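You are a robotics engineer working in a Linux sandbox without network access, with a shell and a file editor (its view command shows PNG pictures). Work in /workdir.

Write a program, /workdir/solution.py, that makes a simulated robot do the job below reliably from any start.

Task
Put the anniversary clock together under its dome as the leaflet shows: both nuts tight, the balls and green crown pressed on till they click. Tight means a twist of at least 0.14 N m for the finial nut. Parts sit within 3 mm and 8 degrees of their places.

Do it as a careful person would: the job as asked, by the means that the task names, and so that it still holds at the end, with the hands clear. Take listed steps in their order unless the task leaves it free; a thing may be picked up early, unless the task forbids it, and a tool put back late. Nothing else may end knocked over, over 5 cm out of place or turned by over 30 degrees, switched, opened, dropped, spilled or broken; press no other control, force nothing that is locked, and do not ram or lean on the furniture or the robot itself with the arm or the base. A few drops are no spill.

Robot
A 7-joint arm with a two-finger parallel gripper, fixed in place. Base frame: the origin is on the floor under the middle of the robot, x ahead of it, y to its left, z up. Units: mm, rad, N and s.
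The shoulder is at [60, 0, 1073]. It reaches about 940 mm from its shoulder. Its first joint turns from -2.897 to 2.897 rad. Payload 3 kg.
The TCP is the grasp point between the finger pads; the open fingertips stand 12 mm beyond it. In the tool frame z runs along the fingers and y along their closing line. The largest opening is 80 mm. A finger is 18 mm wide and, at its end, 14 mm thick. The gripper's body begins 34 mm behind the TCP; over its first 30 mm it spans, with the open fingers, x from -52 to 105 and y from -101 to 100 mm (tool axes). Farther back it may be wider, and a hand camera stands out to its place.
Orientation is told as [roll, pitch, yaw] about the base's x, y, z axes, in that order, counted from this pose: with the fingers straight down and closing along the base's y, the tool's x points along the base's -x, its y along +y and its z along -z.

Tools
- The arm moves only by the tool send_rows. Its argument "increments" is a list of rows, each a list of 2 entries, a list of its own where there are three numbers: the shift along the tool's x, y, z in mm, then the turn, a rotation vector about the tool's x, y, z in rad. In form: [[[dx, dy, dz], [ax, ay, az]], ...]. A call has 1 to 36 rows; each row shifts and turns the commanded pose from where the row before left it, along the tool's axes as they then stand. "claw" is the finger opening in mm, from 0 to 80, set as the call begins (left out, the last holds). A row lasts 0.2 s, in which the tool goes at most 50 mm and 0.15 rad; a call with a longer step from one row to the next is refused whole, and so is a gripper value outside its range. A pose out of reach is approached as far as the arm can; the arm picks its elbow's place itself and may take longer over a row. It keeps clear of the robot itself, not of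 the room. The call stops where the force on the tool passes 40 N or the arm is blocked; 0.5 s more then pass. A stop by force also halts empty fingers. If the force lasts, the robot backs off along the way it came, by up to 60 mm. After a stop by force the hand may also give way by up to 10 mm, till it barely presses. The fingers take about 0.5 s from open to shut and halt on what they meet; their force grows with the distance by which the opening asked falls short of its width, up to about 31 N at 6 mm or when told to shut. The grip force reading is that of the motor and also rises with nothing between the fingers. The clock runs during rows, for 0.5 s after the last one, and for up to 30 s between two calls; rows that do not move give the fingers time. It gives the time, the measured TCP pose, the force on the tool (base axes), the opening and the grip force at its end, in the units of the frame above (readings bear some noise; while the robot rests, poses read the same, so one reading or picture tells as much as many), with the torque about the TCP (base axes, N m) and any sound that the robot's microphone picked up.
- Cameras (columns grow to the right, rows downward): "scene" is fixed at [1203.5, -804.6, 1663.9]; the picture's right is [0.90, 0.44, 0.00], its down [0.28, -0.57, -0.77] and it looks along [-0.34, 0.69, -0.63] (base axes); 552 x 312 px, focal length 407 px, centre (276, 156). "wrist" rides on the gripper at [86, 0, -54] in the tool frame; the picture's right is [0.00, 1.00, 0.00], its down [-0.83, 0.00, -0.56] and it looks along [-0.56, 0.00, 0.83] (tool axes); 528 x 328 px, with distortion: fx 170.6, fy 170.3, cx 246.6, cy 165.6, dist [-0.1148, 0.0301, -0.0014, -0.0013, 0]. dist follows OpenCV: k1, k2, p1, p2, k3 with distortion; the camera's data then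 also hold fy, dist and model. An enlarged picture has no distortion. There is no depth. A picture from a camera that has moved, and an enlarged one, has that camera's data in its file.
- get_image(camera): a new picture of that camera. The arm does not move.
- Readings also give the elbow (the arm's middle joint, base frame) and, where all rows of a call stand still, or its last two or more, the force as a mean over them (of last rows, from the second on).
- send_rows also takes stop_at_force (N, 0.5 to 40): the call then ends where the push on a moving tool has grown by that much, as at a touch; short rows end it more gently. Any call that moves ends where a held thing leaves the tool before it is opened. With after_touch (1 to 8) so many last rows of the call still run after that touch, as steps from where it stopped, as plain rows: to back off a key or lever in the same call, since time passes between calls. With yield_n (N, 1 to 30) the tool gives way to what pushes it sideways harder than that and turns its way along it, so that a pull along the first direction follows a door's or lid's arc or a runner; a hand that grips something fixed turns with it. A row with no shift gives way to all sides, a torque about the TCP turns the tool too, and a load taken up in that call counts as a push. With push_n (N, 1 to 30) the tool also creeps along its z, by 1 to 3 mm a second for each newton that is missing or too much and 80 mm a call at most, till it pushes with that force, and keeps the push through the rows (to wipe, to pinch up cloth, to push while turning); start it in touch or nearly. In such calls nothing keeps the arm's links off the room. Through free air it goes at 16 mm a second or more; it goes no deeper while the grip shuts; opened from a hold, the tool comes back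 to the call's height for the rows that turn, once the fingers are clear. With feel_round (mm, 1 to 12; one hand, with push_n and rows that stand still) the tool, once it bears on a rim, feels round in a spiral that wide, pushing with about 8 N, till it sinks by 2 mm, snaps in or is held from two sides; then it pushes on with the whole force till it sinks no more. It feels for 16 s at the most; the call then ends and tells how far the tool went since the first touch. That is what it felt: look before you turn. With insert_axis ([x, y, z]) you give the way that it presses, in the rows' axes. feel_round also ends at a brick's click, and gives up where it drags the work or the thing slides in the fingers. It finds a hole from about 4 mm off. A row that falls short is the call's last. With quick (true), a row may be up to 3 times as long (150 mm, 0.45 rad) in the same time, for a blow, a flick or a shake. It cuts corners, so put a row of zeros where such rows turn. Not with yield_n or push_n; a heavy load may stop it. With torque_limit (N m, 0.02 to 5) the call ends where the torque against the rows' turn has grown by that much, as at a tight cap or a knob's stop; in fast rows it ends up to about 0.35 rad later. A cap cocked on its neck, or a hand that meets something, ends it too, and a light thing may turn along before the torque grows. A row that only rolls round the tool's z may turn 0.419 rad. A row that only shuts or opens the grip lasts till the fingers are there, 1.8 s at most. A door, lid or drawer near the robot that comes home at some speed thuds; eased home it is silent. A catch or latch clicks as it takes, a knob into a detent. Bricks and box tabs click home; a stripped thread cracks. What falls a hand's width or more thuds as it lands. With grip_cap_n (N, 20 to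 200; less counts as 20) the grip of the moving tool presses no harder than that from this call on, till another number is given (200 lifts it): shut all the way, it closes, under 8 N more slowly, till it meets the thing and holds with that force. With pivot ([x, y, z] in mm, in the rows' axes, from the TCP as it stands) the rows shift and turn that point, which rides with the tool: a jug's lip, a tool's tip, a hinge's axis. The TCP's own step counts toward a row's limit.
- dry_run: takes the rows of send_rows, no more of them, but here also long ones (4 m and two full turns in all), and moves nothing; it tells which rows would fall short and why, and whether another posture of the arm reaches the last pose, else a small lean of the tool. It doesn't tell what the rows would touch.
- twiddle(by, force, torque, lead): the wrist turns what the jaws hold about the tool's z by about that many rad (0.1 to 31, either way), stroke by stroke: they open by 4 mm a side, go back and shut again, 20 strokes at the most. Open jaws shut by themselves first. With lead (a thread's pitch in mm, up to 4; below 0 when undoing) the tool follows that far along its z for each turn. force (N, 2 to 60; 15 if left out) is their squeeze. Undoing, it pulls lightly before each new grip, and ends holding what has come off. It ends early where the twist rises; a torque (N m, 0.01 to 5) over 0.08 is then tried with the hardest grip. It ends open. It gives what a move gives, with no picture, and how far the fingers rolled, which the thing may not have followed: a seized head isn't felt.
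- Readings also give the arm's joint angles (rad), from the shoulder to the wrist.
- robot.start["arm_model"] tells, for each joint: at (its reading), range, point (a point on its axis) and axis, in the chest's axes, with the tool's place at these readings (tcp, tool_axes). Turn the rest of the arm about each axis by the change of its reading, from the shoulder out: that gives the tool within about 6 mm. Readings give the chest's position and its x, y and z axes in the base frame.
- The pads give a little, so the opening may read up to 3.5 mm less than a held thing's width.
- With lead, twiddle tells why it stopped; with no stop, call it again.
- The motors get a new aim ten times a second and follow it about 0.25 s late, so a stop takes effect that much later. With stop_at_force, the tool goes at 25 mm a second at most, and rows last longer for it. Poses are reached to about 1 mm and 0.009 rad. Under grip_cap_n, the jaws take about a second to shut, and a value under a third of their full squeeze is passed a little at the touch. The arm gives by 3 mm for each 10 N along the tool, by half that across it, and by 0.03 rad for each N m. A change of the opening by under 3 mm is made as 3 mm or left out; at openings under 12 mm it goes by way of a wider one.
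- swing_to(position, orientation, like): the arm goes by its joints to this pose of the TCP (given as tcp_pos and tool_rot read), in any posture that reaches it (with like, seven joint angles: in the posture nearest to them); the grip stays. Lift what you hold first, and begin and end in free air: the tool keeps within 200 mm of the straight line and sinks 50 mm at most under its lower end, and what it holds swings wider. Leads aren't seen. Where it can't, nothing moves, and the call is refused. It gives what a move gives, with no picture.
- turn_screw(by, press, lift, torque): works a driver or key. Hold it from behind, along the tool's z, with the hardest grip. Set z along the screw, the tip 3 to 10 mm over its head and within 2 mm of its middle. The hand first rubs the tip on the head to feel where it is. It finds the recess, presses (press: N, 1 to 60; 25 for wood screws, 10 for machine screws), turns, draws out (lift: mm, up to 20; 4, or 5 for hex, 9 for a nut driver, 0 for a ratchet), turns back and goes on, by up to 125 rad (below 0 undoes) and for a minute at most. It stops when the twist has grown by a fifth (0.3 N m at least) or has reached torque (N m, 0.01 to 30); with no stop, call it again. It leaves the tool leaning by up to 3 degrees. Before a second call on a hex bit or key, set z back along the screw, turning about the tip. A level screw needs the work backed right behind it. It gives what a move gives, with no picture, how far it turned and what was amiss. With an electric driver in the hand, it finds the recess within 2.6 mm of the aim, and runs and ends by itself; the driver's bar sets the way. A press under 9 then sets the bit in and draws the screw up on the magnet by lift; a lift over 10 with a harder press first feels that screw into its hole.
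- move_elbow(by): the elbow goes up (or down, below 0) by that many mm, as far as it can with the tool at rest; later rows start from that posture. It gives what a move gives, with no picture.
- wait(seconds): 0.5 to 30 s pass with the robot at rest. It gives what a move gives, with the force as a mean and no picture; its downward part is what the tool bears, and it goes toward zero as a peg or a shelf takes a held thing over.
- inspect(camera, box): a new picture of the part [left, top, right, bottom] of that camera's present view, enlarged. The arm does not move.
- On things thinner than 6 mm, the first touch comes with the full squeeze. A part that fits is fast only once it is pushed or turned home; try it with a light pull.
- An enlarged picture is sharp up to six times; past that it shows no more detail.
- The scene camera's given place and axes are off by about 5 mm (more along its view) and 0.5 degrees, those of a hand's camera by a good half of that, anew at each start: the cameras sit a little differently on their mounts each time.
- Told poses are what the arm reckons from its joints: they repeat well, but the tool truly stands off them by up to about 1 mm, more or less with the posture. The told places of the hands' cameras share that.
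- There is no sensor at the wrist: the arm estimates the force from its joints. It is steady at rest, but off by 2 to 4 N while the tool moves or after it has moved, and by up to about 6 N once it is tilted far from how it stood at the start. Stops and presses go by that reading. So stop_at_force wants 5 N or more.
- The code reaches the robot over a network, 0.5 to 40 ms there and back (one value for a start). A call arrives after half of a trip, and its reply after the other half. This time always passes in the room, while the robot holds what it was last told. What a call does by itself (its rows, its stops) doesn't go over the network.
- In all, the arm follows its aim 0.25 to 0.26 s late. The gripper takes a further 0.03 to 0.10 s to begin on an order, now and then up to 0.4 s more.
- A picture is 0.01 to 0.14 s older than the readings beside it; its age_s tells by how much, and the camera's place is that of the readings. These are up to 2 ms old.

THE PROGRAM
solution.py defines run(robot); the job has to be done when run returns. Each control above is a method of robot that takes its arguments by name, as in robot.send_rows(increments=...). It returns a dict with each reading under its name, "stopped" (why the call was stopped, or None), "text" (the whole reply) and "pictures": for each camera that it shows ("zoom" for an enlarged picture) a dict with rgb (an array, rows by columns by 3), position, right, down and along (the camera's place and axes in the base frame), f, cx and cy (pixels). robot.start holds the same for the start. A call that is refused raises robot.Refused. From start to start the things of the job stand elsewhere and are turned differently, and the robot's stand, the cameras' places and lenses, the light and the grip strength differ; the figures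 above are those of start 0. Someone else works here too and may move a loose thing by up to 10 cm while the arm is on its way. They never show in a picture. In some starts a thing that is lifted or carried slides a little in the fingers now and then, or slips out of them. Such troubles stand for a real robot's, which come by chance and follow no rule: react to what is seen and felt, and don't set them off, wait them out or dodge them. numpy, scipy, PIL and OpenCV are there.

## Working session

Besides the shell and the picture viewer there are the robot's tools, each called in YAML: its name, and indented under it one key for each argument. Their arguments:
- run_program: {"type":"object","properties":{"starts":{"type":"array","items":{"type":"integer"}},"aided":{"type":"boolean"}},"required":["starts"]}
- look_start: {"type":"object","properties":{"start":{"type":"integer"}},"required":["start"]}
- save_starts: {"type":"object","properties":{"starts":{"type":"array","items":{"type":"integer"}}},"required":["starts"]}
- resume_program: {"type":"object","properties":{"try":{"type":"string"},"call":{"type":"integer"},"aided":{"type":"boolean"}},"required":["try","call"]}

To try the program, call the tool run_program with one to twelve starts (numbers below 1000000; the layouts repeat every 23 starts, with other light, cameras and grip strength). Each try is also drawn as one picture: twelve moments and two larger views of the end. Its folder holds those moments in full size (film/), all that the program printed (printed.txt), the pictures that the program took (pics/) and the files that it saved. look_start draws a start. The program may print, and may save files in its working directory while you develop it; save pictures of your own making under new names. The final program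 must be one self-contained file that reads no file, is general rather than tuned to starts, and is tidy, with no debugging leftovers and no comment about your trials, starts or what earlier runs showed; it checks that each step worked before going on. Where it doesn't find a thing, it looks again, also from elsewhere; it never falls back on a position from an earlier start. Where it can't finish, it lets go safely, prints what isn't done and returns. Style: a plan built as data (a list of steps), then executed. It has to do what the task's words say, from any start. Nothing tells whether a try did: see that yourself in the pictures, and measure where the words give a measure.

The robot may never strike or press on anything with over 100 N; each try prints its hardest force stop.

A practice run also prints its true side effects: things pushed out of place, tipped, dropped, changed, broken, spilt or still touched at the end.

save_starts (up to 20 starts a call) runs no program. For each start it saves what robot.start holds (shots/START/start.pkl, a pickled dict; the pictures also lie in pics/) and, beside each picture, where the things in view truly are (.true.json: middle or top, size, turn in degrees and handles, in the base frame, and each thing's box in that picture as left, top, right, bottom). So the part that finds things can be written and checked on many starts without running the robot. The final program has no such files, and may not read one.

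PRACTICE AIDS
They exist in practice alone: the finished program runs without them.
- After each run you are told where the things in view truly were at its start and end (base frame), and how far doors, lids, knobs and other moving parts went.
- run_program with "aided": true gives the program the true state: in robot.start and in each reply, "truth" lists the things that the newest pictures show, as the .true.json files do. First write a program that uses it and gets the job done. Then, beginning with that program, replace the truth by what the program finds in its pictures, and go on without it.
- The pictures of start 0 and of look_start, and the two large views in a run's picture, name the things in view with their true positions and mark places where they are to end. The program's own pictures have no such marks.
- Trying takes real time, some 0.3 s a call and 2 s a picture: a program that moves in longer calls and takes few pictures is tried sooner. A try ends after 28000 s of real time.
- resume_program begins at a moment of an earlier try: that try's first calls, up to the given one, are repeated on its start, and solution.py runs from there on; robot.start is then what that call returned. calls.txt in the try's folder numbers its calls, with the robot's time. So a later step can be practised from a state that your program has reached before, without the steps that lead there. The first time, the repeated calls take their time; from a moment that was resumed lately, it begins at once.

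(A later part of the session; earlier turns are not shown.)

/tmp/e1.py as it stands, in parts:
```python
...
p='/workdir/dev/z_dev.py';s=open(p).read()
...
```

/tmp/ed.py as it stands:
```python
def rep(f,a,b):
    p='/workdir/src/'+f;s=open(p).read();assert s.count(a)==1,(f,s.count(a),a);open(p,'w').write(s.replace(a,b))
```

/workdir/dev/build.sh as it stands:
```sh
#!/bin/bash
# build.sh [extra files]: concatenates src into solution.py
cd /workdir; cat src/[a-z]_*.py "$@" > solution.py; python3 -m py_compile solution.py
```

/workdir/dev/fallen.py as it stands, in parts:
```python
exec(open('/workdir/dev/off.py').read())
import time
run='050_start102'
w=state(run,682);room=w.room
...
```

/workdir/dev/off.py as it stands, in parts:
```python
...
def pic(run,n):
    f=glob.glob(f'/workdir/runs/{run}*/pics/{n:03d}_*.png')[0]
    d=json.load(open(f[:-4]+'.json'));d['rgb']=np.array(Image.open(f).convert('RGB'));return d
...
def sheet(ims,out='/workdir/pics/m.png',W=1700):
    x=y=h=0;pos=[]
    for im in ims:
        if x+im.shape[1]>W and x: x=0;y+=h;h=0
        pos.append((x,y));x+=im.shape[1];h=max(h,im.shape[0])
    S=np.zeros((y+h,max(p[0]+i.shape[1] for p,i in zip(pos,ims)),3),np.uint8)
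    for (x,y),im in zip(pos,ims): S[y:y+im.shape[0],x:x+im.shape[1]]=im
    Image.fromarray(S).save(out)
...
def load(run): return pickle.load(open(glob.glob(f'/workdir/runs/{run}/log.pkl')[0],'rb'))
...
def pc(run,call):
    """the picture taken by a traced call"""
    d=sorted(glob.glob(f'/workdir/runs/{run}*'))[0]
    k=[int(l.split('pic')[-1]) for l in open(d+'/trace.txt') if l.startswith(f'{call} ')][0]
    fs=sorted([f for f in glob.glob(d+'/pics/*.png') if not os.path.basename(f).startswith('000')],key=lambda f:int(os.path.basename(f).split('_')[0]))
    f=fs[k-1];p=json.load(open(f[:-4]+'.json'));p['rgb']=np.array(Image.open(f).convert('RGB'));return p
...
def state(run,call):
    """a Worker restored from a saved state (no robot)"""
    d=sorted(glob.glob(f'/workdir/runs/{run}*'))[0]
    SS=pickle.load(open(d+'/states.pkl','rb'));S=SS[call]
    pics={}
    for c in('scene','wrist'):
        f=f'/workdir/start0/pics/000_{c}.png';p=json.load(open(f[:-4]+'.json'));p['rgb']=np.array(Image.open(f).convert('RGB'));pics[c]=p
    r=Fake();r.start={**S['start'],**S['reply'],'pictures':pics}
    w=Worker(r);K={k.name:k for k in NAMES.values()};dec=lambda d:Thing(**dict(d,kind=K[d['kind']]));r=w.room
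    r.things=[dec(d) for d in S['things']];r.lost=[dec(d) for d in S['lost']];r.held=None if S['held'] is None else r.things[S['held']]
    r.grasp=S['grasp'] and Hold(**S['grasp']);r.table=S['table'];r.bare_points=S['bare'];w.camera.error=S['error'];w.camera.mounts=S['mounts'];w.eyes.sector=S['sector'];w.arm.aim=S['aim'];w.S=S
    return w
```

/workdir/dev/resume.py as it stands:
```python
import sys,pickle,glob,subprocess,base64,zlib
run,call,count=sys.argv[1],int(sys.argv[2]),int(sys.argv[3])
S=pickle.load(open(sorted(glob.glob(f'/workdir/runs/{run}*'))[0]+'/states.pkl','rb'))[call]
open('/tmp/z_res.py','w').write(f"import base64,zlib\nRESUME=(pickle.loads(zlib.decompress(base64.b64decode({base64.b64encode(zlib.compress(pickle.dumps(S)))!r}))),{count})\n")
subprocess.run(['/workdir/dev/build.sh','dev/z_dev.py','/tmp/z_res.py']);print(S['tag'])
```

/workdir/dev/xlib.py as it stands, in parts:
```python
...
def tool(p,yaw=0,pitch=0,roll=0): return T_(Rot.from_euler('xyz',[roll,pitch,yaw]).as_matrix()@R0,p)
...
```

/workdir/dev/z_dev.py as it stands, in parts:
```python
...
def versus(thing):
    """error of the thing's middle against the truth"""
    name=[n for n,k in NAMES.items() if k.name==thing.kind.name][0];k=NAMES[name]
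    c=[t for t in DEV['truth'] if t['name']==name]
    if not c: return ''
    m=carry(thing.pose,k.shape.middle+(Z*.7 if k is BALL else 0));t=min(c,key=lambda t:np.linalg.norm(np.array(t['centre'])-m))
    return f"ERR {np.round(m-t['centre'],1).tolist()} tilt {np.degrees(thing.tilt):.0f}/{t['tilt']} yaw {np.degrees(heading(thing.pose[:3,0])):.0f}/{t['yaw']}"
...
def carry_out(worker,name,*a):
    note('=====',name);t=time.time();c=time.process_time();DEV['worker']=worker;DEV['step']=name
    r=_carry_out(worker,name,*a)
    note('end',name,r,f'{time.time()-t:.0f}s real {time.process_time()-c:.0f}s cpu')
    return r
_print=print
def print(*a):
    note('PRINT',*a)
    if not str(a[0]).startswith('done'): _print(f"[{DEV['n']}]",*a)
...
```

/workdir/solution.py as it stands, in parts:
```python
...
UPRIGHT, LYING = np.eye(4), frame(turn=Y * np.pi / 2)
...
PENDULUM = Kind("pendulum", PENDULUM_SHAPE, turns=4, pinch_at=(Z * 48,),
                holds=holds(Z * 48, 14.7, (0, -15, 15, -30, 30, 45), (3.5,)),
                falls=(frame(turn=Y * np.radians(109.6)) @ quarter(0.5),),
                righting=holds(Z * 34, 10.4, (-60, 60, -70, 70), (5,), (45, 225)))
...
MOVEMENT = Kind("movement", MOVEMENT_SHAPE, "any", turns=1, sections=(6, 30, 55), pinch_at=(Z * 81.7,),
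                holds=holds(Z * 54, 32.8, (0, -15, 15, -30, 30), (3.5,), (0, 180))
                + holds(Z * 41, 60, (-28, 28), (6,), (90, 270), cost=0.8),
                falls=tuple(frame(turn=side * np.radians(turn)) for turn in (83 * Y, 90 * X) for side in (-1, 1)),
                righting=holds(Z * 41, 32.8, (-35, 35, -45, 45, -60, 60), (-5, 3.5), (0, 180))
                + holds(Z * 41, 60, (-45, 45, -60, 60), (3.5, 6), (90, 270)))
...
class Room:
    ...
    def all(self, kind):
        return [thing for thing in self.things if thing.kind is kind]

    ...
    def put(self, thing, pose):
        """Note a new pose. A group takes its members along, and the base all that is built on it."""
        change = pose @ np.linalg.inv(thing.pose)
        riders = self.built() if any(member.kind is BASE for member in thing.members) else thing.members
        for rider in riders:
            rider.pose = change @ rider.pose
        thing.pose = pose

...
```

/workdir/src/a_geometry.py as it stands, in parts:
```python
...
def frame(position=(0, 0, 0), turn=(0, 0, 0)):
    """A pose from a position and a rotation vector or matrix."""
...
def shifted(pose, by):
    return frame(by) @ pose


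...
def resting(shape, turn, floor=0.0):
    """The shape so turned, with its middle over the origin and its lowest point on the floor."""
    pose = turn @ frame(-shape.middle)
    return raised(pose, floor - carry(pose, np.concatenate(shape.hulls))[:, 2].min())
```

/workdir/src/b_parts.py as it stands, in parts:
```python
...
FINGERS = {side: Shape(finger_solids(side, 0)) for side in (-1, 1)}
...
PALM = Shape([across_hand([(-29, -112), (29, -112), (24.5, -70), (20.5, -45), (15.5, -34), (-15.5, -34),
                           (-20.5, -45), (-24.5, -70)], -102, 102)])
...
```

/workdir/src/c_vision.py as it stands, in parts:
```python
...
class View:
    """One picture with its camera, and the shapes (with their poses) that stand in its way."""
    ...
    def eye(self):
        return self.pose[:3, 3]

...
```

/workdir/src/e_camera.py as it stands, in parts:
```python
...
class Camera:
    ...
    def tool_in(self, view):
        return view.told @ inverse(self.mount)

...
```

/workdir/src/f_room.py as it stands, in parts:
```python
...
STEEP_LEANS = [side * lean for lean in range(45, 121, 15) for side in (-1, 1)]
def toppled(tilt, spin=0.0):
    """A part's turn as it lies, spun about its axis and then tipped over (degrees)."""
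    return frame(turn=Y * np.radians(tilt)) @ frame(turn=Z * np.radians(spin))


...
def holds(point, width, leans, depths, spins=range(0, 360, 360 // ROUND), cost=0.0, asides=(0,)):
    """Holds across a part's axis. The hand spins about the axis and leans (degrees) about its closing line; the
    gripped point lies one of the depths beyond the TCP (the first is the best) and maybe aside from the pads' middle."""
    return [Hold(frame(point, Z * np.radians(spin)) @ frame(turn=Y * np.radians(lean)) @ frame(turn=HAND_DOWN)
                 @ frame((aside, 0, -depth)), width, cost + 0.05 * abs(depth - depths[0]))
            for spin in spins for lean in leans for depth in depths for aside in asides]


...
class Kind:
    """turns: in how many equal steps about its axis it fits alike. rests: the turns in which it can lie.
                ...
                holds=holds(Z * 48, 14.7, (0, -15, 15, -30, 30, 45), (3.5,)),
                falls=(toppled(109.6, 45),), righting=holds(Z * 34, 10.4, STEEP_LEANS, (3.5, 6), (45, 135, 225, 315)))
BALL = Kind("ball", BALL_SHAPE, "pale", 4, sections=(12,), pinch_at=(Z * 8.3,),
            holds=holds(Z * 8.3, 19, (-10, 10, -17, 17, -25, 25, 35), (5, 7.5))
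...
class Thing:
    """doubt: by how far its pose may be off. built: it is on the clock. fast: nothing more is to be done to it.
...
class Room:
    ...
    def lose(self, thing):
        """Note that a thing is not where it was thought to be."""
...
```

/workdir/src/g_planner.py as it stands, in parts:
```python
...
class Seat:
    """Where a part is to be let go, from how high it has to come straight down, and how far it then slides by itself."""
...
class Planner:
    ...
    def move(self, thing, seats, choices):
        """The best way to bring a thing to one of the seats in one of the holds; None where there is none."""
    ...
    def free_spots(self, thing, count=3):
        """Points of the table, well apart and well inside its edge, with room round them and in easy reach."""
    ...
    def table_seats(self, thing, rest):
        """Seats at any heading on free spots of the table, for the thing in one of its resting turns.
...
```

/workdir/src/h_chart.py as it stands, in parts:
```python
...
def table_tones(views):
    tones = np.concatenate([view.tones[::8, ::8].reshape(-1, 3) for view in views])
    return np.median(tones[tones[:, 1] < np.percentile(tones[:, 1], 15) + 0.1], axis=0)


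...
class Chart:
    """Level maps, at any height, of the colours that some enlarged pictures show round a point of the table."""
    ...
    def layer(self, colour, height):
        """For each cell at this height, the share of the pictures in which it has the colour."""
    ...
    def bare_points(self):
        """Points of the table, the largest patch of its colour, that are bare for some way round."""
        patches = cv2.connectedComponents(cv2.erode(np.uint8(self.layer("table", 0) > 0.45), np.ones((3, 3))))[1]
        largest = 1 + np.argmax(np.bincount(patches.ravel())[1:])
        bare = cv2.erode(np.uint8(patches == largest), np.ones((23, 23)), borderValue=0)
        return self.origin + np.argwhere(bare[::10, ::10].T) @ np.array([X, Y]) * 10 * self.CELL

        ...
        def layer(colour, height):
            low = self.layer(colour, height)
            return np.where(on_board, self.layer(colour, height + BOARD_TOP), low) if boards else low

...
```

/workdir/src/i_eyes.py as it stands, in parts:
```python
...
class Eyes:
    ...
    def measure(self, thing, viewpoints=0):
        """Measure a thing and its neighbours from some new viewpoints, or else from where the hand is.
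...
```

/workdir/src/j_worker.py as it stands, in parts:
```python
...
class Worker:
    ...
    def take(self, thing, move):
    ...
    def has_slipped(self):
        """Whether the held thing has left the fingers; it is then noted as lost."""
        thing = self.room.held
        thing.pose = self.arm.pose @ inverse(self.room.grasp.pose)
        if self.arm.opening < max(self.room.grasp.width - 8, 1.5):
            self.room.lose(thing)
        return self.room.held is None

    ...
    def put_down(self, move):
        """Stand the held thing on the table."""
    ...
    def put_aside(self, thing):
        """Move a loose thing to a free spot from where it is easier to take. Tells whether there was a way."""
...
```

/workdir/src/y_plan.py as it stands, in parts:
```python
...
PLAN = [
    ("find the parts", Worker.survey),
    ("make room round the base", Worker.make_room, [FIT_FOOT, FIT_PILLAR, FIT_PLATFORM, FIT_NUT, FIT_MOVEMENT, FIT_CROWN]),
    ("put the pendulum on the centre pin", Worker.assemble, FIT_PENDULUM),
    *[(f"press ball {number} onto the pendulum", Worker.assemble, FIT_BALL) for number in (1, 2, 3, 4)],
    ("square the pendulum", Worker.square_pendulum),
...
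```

```bash
cd /workdir; cat > /tmp/e5.py <<'EOF'
exec(open('/tmp/ed.py').read())
rep('f_room.py','''righting=holds(Z * 34, 10.4, STEEP_LEANS, (3.5, 6), (45, 135, 225, 315)))''','''
                righting=holds(Z * 48, 14.7, (-80, 80, -100, 100, -120, 120), (8,), range(45, 360, 90)))''')
rep('f_room.py','''falls=(toppled(109.6, 45),), \n''','''falls=(toppled(109.6, 45),),\n''')
EOF
python3 /tmp/e5.py; cat > /tmp/d.py <<'EOF'
exec(open('/workdir/dev/off.py').read())
ims=[]
for run in ('050_start92','050_start102','049_start90','049_start87','050_start96','047_start75','046_start71','046_start73'):
    d=glob.glob(f'/workdir/runs/{run}*')[0];SS=pickle.load(open(d+'/states.pkl','rb'));c=sorted(SS)[1];w=state(run,c)
    calls=[int(l.split()[0]) for l in open(d+'/trace.txt') if 'inspect' in l and any(str([a,b,a+200,b+124]) in l for a in(47,247) for b in(0,120)) and int(l.split()[0])<c]
    def vw(c):
        v=View(pc(run,c),w.camera.error);tool=w.camera.tool_in(v)
        v.screens=[(PALM,tool)]+[(f,tool@frame(Y*s*40)) for s,f in FINGERS.items()];return v
    V=[vw(k) for k in calls[:20]];ch=Chart(V,table_tones(V),w.room.table);new=ch.bare_points();old=w.room.bare_points
    im=np.zeros((400,400,3),np.uint8);px=lambda p:np.int32((p[:,:2]+(600,1200))/6)
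    L=ch.layer('table',0);A=np.float32([[.5,0,(ch.origin[0]+600)/6],[0,.5,(ch.origin[1]+1200)/6]]);im[...]=cv2.warpAffine(np.uint8(L*120),A,(400,400))[...,None]
    cv2.polylines(im,[cv2.convexHull(px(old))],True,(255,0,0));cv2.polylines(im,[cv2.convexHull(px(new))],True,(0,255,0))
    cv2.putText(im,run,(4,14),0,.5,(255,255,0));ims.append(im);print(run,len(calls),len(old),len(new))
sheet(ims,W=1600)
EOF
OMP_NUM_THREADS=1 python3 /tmp/d.py
```

```text
050_start92 16 253 255
050_start102 16 223 229
049_start90 16 258 255
049_start87 16 281 282
050_start96 16 308 306
047_start75 20 315 320
046_start71 16 280 289
046_start73 16 316 315
```

View /workdir/pics/m.png

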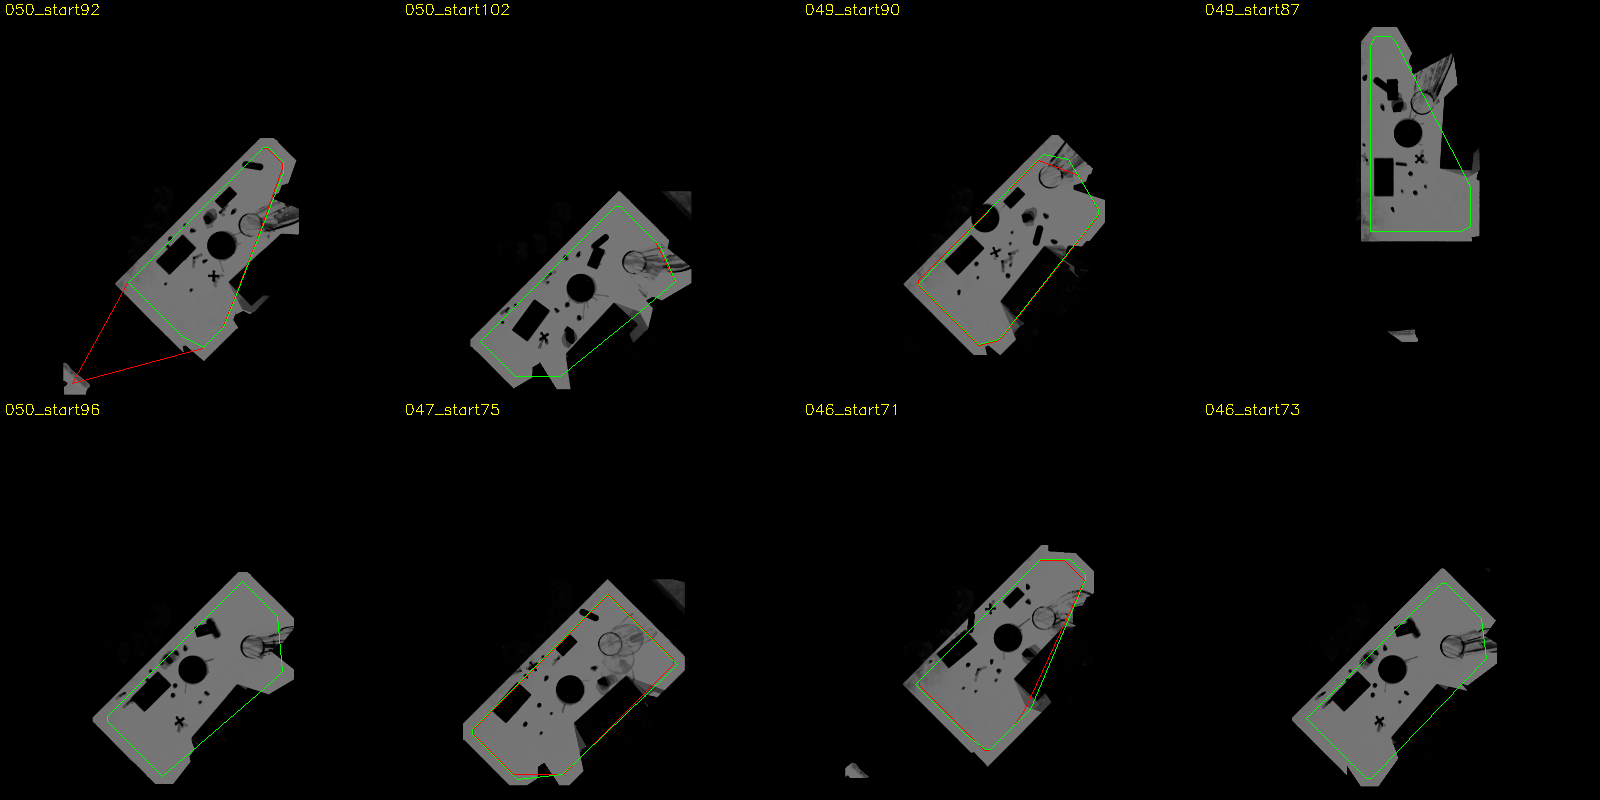

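```bash
cd /workdir; python3 - <<'EOF'
exec(open('/tmp/ed.py').read())
rep('h_chart.py','np.bincount(patches.ravel())[1:]','np.bincount(patches.ravel(), minlength=2)[1:]')
EOF
python3 dev/resume.py 050_start102 682 1
```

```text
stand the movement on the platform
```

resume_program:
  try: "050_start102"
  call: 682
  aided: true

```text
start 102: the program ran to its end; ended at 1593 s after 87 calls; force stops 0; side effects: none; picture: runs/053_start102/film.png
truly, at the start (base frame, mm): clock base middle [480.0, 524.0, 801.0], turned -132.0 degrees; pendulum middle [260.0, 817.0, 769.0], turned 55.0 degrees; pillar foot middle [399.0, 623.0, 746.0], turned -178.0 degrees; clock pillar middle [300.0, 441.0, 771.0], turned 124.0 degrees; pillar foot middle [470.0, 700.0, 746.0], turned 95.0 degrees; clock pillar middle [47.0, 647.0, 771.0], turned -131.0 degrees; clock platform middle [596.0, 249.0, 751.0], turned 142.0 degrees; clock movement middle [411.0, 780.0, 781.0], turned 36.0 degrees; glass dome middle [799.0, 373.0, 860.0], turned 26.0 degrees; pendulum ball middle [17.0, 725.0, 749.0], turned -75.0 degrees; pendulum ball middle [95.0, 624.0, 749.0], turned -96.0 degrees; pendulum ball middle [285.0, 490.0, 749.0], turned 114.0 degrees; pendulum ball middle [164.0, 764.0, 760.0], turned -128.0 degrees; finial nut middle [468.0, 322.0, 749.0], turned -69.0 degrees; finial nut middle [392.0, 347.0, 749.0], turned 53.0 degrees; clock crown middle [333.0, 653.0, 748.0], turned -135.0 degrees
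truly, at the end (base frame, mm): clock base middle [478.0, 520.0, 801.0], turned -134.0 degrees; pendulum middle [478.0, 520.0, 804.0], turned 136.0 degrees; pillar foot middle [512.0, 554.0, 777.0], turned 176.0 degrees; clock pillar middle [512.0, 554.0, 814.0], turned 112.0 degrees; pillar foot middle [445.0, 486.0, 777.0], turned -173.0 degrees; clock pillar middle [445.0, 486.0, 814.0], turned -176.0 degrees; clock platform middle [478.0, 520.0, 852.0], turned -134.0 degrees; clock movement middle [479.0, 519.0, 891.0], turned 45.0 degrees; glass dome middle [799.0, 373.0, 860.0], turned 26.0 degrees; pendulum ball middle [459.0, 538.0, 789.0], turned 173.0 degrees; pendulum ball middle [496.0, 502.0, 789.0], turned -114.0 degrees; finial nut middle [445.0, 486.0, 865.0], turned 93.0 degrees; finial nut middle [384.0, 351.0, 749.0], turned 140.0 degrees; clock crown middle [333.0, 653.0, 748.0], turned -135.0 degrees; platform rest middle [571.0, 345.0, 749.0], turned -67.0 degrees; clock leaflet middle [606.0, 833.0, 873.0], turned -47.0 degrees
calls 87 pics 53 real 241s cpu 90s mem 508
```

```bash
cd /workdir; grep -v "inspect\|get_image" runs/053_start102/trace.txt | cut -c1-190
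```

```text
   # ===== stand the movement on the platform
   # STATE 2
3 send_rows {'increments': 2, 'claw': 80.0} -> 1453.1 [410.0, 778.6, 987.0] [0.004, 0.522, -2.515] F[-2.0, -2.1, -1.6] w79.9 T-0.06 ['heard: thud']
4 swing_to {} -> 1457.1 [459.1, 499.1, 1130.1] [0.003, 0.299, 0.899] F[-0.4, 0.0, 0.1] w79.9 T-0.14 []
10 swing_to {} -> 1459.2 [324.0, 581.7, 1130.0] [0.002, 0.3, 1.143] F[0.2, -2.6, 0.4] w79.9 T-0.1 []
16 swing_to {} -> 1460.5 [171.2, 629.3, 1129.8] [-0.002, 0.302, 1.394] F[0.4, -2.6, 0.2] w79.9 T-0.14 []
22 swing_to {} -> 1492.7 [136.3, 579.2, 1130.0] [-0.002, 0.302, 1.44] F[-0.2, -2.0, 0.6] w79.9 T-0.05 []
28 swing_to {} -> 1494.3 [357.2, 503.2, 1129.9] [0.005, 0.302, 1.039] F[-1.9, -1.3, 0.9] w79.9 T-0.02 []
34 swing_to {} -> 1496.0 [530.4, 347.0, 1130.0] [0.002, 0.304, 0.639] F[0.4, -0.6, 0.5] w79.9 T-0.01 []
40 swing_to {} -> 1497.5 [628.6, 135.1, 1129.7] [0.005, 0.3, 0.234] F[-1.0, 0.3, 0.8] w79.9 T-0.11 []
46 swing_to {} -> 1529.4 [468.9, 473.3, 1000.0] [-0.002, 0.004, 1.419] F[-0.3, -1.2, -0.7] w79.9 T0.01 []
48 swing_to {} -> 1533.1 [440.2, 548.2, 1000.1] [-0.002, 0.0, -0.677] F[0.0, -2.6, 0.4] w79.9 T-0.09 []
   # update base 2 True [0.67, 0.67] [477.56, 519.81, 739.53] ERR [-0.4, -0.2, -1.0] tilt 0/0 yaw 46/-134.0
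50 swing_to {} -> 1536.4 [370.4, 755.8, 876.5] [-0.001, -0.3, 0.623] F[0.2, -1.6, 0.4] w79.9 T0.08 []
53 swing_to {} -> 1541.5 [391.5, 770.9, 884.2] [0.0, 0.302, -2.517] F[-1.8, -2.9, 0.3] w79.9 T0.1 []
   # update movement 2 True [0.73, 0.72] [410.73, 779.43, 738.99] ERR [0.0, 0.0, -0.9] tilt 0/0 yaw 36/36.0
   # update leaflet 2 True [0.87, 0.99] [535.11, 766.43, 739.33] 
   # move movement 0.2s ('cost', 0.94, 'slide', 0, 'open', 47, 47, 'take z', [0.4, 0.29, -0.87], 'put z', [0.35, 0.36, -0.87], 'in tool', [-27.0, -0.0, 50.3])
56 send_rows {'increments': 2, 'claw': 47.0} -> 1551.6 [391.7, 770.9, 884.4] [0.0, 0.302, -2.519] F[-1.9, -2.7, 0.5] w47.0 T0.1 []
57 swing_to {} -> 1552.3 [391.7, 770.9, 884.4] [0.0, 0.302, -2.519] F[-1.8, -2.7, 0.7] w47.0 T0.1 []
58 swing_to {} -> 1553.7 [381.2, 757.9, 856.6] [0.0, 0.525, -2.51] F[-0.4, -1.6, 0.8] w47.0 T0.01 []
   # update movement 1 True [0.75] [410.97, 779.87, 738.78] ERR [0.3, 0.5, -1.1] tilt 0/0 yaw 36/36.0
   # update leaflet 1 True [0.99] [534.51, 767.19, 739.38] 
61 send_rows {'increments': 3} -> 1555.2 [399.9, 771.1, 817.9] [0.0, 0.524, -2.512] F[-1.5, -0.7, 0.3] w47.0 T-0.03 []
62 send_rows {'increments': 10, 'stop_at_force': 8.0} -> 1557.8 [409.0, 778.9, 794.7] [0.002, 0.524, -2.51] F[-0.6, -2.6, 0.2] w47.0 T0.12 []
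63 send_rows {'increments': 2, 'claw': 0.0} -> 1559.4 [409.1, 778.9, 794.8] [0.0, 0.524, -2.51] F[-1.0, -2.9, 0.1] w33.1 T0.1 []
64 send_rows {'increments': 5} -> 1561.0 [409.4, 779.2, 845.0] [0.002, 0.522, -2.51] F[-0.1, -2.4, -2.8] w33.1 T-0.05 []
   # held movement [0.76] in tool [-24.91, -0.06, 49.66] [0.5, -0.0, -0.87] ERR [0.9, -0.0, -0.2] tilt 0/0 yaw 36/36.0
   # move movement 0.1s ('cost', 0.65, 'slide', 0, 'open', 32.8, 47, 'take z', [0.4, 0.29, -0.87], 'put z', [0.35, 0.36, -0.87], 'in tool', [-24.9, -0.1, 49.7])
66 swing_to {} -> 1562.4 [409.7, 778.6, 985.4] [0.002, 0.522, -2.51] F[-0.2, -2.9, -2.2] w33.1 T0.05 []
67 swing_to {} -> 1564.0 [461.3, 668.8, 989.7] [-0.01, 0.505, -2.402] F[-0.8, -0.5, -1.3] w33.1 T0.05 []
68 swing_to {} -> 1565.6 [475.4, 516.9, 985.3] [-0.005, 0.524, -2.346] F[-0.6, -2.6, -1.1] w33.1 T-0.02 []
69 swing_to {} -> 1566.5 [475.7, 517.7, 948.6] [-0.005, 0.524, -2.346] F[-2.0, -2.7, -1.4] w33.1 T0.07 []
   # held movement [0.68] in tool [-24.42, -0.03, 49.53] [0.5, -0.0, -0.87] ERR [0.3, 0.5, -0.2] tilt 0/0 yaw 46/46.0
   # update base 1 True [0.71] [477.6, 520.17, 740.26] ERR [-0.4, 0.2, -0.2] tilt 0/0 yaw 44/-134.0
72 send_rows {'increments': 4, 'stop_at_force': 8.0} -> 1568.9 [476.3, 517.6, 918.7] [-0.003, 0.522, -2.372] F[-1.1, -1.5, 1.2] w33.1 T0.02 []
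73 send_rows {'increments': 1, 'stop_at_force': 8.0} -> 1569.7 [474.8, 517.3, 918.3] [-0.003, 0.522, -2.372] F[-0.9, -1.5, 0.7] w33.1 T0.01 []
74 send_rows {'increments': 12, 'stop_at_force': 6.0} -> 1572.6 [474.9, 517.5, 912.6] [0.0, 0.527, -2.37] F[1.2, -2.3, 5.5] w33.1 T0.07 []
75 send_rows {'increments': 4, 'stop_at_force': 8.0} -> 1574.2 [475.7, 516.7, 905.4] [0.005, 0.529, -2.368] F[2.0, -2.2, -0.1] w33.1 T0.0 ["stopped in row 4: the force on the tool changed by
   # lower -> 0.44 ERR [0.6, 0.0, -0.6] tilt 1/1 yaw 44/44.0
   # insert -> True movement [0.45, -0.76, 0.44]
76 send_rows {'increments': 2, 'claw': 47.0} -> 1575.3 [473.9, 517.2, 905.9] [-0.005, 0.527, -2.374] F[-1.1, -2.6, 1.0] w47.0 T-0.08 []
77 send_rows {'increments': 6} -> 1577.0 [448.8, 492.4, 966.4] [-0.005, 0.527, -2.372] F[-0.9, -1.4, 0.5] w47.0 T-0.08 []
79 swing_to {} -> 1578.7 [521.4, 524.4, 999.0] [0.014, 0.283, -2.609] F[-1.5, -1.9, -0.4] w47.0 T-0.06 []
80 swing_to {} -> 1580.2 [531.2, 540.9, 1047.2] [-0.002, -0.002, -2.772] F[0.1, -1.8, -1.9] w47.0 T-0.22 []
82 swing_to {} -> 1585.3 [424.3, 499.5, 1047.7] [0.002, 0.0, 0.374] F[1.2, -1.3, -0.2] w47.0 T-0.11 []
   # update base 2 True [0.64, 0.69] [477.48, 519.34, 739.91] ERR [-0.5, -0.7, -0.6] tilt 0/0 yaw 45/-134.0
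84 swing_to {} -> 1588.0 [466.2, 514.4, 1021.8] [0.0, 0.002, 0.375] F[-1.5, -2.8, 0.3] w47.0 T-0.13 []
86 swing_to {} -> 1593.0 [490.8, 524.2, 1021.2] [0.004, 0.0, -2.774] F[-0.6, -1.2, -0.8] w47.0 T-0.09 []
   # height movement -0.5 ERR [-1.2, -0.0, -0.4] tilt 0/0 yaw 45/45.0
   # PRINT done: stand the movement on the platform
   # end stand the movement on the platform True 240s real 89s cpu
```

```bash
cd /workdir; cat > /tmp/z_t.py <<'EOF'
def _run(robot):
    w=Worker(robot);carry_out(w,*PLAN[0])
    for kind,k in TESTS:
        try:
            th=w.room.all(kind)[0];w.eyes.measure(th,2)
            f=kind.falls[k]
            seats=[Seat(shifted(resting(kind.shape,frame(turn=Z*y)@f),s+Z*1)) for s in w.planner.free_spots(th) for y in np.radians(range(0,360,30))]
            m=w.planner.move(th,seats,kind.righting)
            w.take(th,m);w.put_down(m);w.room.lose(th)
            def right(w):
                th=w.room.all(kind)[0];w.eyes.measure(th,2);_print('found',kind.name,k,th.fallen,versus(th))
                for _ in range(2):
                    if th.fallen and w.put_aside(th): w.eyes.measure(th,2)
                _print('then',th.fallen,versus(th))
            carry_out(w,'right',right)
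        except Exception: _print(traceback.format_exc()[-600:])
TESTS=[(MOVEMENT,0),(MOVEMENT,2),(PENDULUM,0)]
EOF
dev/build.sh dev/z_dev.py /tmp/z_t.py
```

```text
(no output)
```

run_program:
  starts: [5,8]
  aided: true

```text
start 5: the program ran to its end; ended at 328 s after 240 calls; force stops 0; side effects: none; picture: runs/054_start5/film.png
truly, at the start (base frame, mm): clock base middle [580.0, 199.0, 801.0], turned 85.0 degrees; pendulum middle [518.0, 408.0, 769.0], turned -107.0 degrees; pillar foot middle [602.0, 315.0, 746.0], turned 174.0 degrees; clock pillar middle [278.0, 394.0, 771.0], turned -13.0 degrees; pillar foot middle [451.0, 299.0, 746.0], turned 17.0 degrees; clock pillar middle [621.0, 460.0, 771.0], turned 78.0 degrees; clock platform middle [520.0, -83.0, 747.0], turned -53.0 degrees; clock movement middle [361.0, -266.0, 781.0], turned 60.0 degrees; glass dome middle [569.0, -256.0, 860.0], turned 63.0 degrees; pendulum ball middle [415.0, 567.0, 749.0], turned -149.0 degrees; pendulum ball middle [320.0, 533.0, 749.0], turned -101.0 degrees; pendulum ball middle [404.0, 266.0, 749.0], turned -138.0 degrees; pendulum ball middle [376.0, 113.0, 749.0], turned 10.0 degrees; finial nut middle [325.0, -194.0, 749.0], turned 88.0 degrees; finial nut middle [493.0, 18.0, 749.0], turned 169.0 degrees; clock crown middle [667.0, 476.0, 748.0], turned 82.0 degrees
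truly, at the end (base frame, mm): clock base middle [580.0, 199.0, 801.0], turned 85.0 degrees; pendulum middle [518.0, 408.0, 769.0], turned -107.0 degrees; pillar foot middle [602.0, 315.0, 746.0], turned 174.0 degrees; clock pillar middle [278.0, 394.0, 771.0], turned -13.0 degrees; pillar foot middle [451.0, 299.0, 746.0], turned 17.0 degrees; clock pillar middle [621.0, 460.0, 771.0], turned 78.0 degrees; clock platform middle [520.0, -83.0, 747.0], turned -53.0 degrees; clock movement middle [611.0, 0.0, 781.0], turned -120.0 degrees; glass dome middle [569.0, -256.0, 860.0], turned 63.0 degrees; pendulum ball middle [415.0, 567.0, 749.0], turned -149.0 degrees; pendulum ball middle [320.0, 533.0, 749.0], turned -101.0 degrees; pendulum ball middle [404.0, 266.0, 749.0], turned -138.0 degrees; pendulum ball middle [376.0, 113.0, 749.0], turned 10.0 degrees; finial nut middle [325.0, -194.0, 749.0], turned 88.0 degrees; finial nut middle [493.0, 18.0, 749.0], turned 169.0 degrees; clock crown middle [667.0, 476.0, 748.0], turned 82.0 degrees
found movement 0 True ERR [0.1, -0.1, 0.3] tilt 83/83 yaw -129/-130.0
then False ERR [0.1, 0.4, -0.1] tilt 0/0 yaw 120/120.0
found movement 2 True ERR [0.2, -0.3, -0.7] tilt 90/90 yaw 30/30.0
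then False ERR [-0.1, 0.0, -0.1] tilt 0/0 yaw -120/-120.0
Traceback (most recent call last):
  File "solution.py", line 2614, in _run
    w.take(th,m);w.put_down(m);w.room.lose(th)
    ~~~~~~^^^^^^
  File "solution.py", line 1994, in take
    self.approach(move.take)
                  ^^^^^^^^^
AttributeError: 'NoneType' object has no attribute 'take'

calls 240 pics 98 real 406s cpu 88s mem 560

start 8: the program ran to its end; ended at 96 s after 72 calls; force stops 0; side effects: none; picture: runs/054_start8/film.png
truly, at the start (base frame, mm): clock base middle [212.0, 432.0, 801.0], turned 91.0 degrees; pendulum middle [170.0, 688.0, 769.0], turned -119.0 degrees; pillar foot middle [308.0, 541.0, 746.0], turned -137.0 degrees; clock pillar middle [381.0, 578.0, 771.0], turned -86.0 degrees; pillar foot middle [302.0, 609.0, 746.0], turned -142.0 degrees; clock pillar middle [20.0, 474.0, 771.0], turned -42.0 degrees; clock platform middle [491.0, 108.0, 747.0], turned 142.0 degrees; clock movement middle [490.0, 402.0, 781.0], turned -168.0 degrees; glass dome middle [647.0, 286.0, 860.0], turned 115.0 degrees; pendulum ball middle [252.0, 648.0, 749.0], turned 86.0 degrees; pendulum ball middle [-122.0, 677.0, 749.0], turned -106.0 degrees; pendulum ball middle [107.0, 744.0, 749.0], turned -179.0 degrees; pendulum ball middle [52.0, 763.0, 749.0], turned 93.0 degrees; finial nut middle [382.0, 395.0, 749.0], turned -131.0 degrees; finial nut middle [407.0, 111.0, 749.0], turned 105.0 degrees; clock crown middle [150.0, 792.0, 748.0], turned -39.0 degrees
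truly, at the end (base frame, mm): clock base middle [212.0, 432.0, 801.0], turned 91.0 degrees; pendulum middle [170.0, 688.0, 769.0], turned -119.0 degrees; pillar foot middle [308.0, 541.0, 746.0], turned -137.0 degrees; clock pillar middle [381.0, 578.0, 771.0], turned -86.0 degrees; pillar foot middle [302.0, 609.0, 746.0], turned -142.0 degrees; clock pillar middle [20.0, 474.0, 771.0], turned -42.0 degrees; clock platform middle [491.0, 108.0, 747.0], turned 142.0 degrees; clock movement middle [490.0, 402.0, 781.0], turned -168.0 degrees; glass dome middle [647.0, 286.0, 860.0], turned 115.0 degrees; pendulum ball middle [252.0, 648.0, 749.0], turned 86.0 degrees; pendulum ball middle [-122.0, 677.0, 749.0], turned -106.0 degrees; pendulum ball middle [107.0, 744.0, 749.0], turned -179.0 degrees; pendulum ball middle [52.0, 763.0, 749.0], turned 93.0 degrees; finial nut middle [382.0, 395.0, 749.0], turned -131.0 degrees; finial nut middle [407.0, 111.0, 749.0], turned 105.0 degrees; clock crown middle [150.0, 792.0, 748.0], turned -39.0 degrees
Traceback (most recent call last):
  File "solution.py", line 2614, in _run
    w.take(th,m);w.put_down(m);w.room.lose(th)
    ~~~~~~^^^^^^
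  File "solution.py", line 1994, in take
    self.approach(move.take)
                  ^^^^^^^^^
AttributeError: 'NoneType' object has no attribute 'take'

Traceback (most recent call last):
  File "solution.py", line 2614, in _run
    w.take(th,m);w.put_down(m);w.room.lose(th)
    ~~~~~~^^^^^^
  File "solution.py", line 1994, in take
    self.approach(move.take)
                  ^^^^^^^^^
AttributeError: 'NoneType' object has no attribute 'take'

Traceback (most recent call last):
  File "solution.py", line 2614, in _run
    w.take(th,m);w.put_down(m);w.room.lose(th)
    ~~~~~~^^^^^^
  File "solution.py", line 1994, in take
    self.approach(move.take)
                  ^^^^^^^^^
AttributeError: 'NoneType' object has no attribute 'take'

calls 72 pics 44 real 124s cpu 39s mem 583
```

```bash
cd /workdir; cat > /tmp/d.py <<'EOF'
exec(open('/workdir/dev/off.py').read())
w=state('050_start102',682);room=w.room;w.has_slipped();P=w.planner
kind=PENDULUM;th=Thing(kind,np.eye(4));room.things.append(th)
for ch in (kind.righting,holds(Z*48,14.7,(-80,80,-83,83),(8,9.5),range(45,360,90)),holds(Z*50,14.7,(-80,80,-77,77),(8,9.5),range(45,360,90))):
    out=[]
    for yaw in range(0,360,45):
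        th.pose=shifted(resting(kind.shape,frame(turn=Z*np.radians(yaw))@kind.falls[0]),[640,150,room.table])
        m=P.move(th,P.table_seats(th,UPRIGHT),ch)
        out.append(m and (round(m.cost,1),round(np.degrees(np.arccos(-m.take.pose[2,2]))),round(np.degrees(np.arccos(-m.put.pose[2,2])))))
    print(out)
EOF
OMP_NUM_THREADS=1 python3 /tmp/d.py | sed 's/np.float64//g' | cut -c1-260
```

```text
[((1.5), 30, 80), ((2.5), 30, 80), None, None, None, ((1.9), 30, 80), ((1.6), 30, 80), ((1.5), 30, 80)]
[((1.3), 30, 80), ((2.3), 27, 83), None, None, None, ((1.7), 30, 80), ((1.4), 30, 80), ((1.4), 30, 80)]
[((1.4), 30, 80), ((3.2), 30, 80), None, None, None, ((1.8), 30, 80), ((1.6), 30, 80), ((1.5), 30, 80)]
```

```bash
cd /workdir
dev/build.sh dev/z_dev.py
```

```text
(no output)
```

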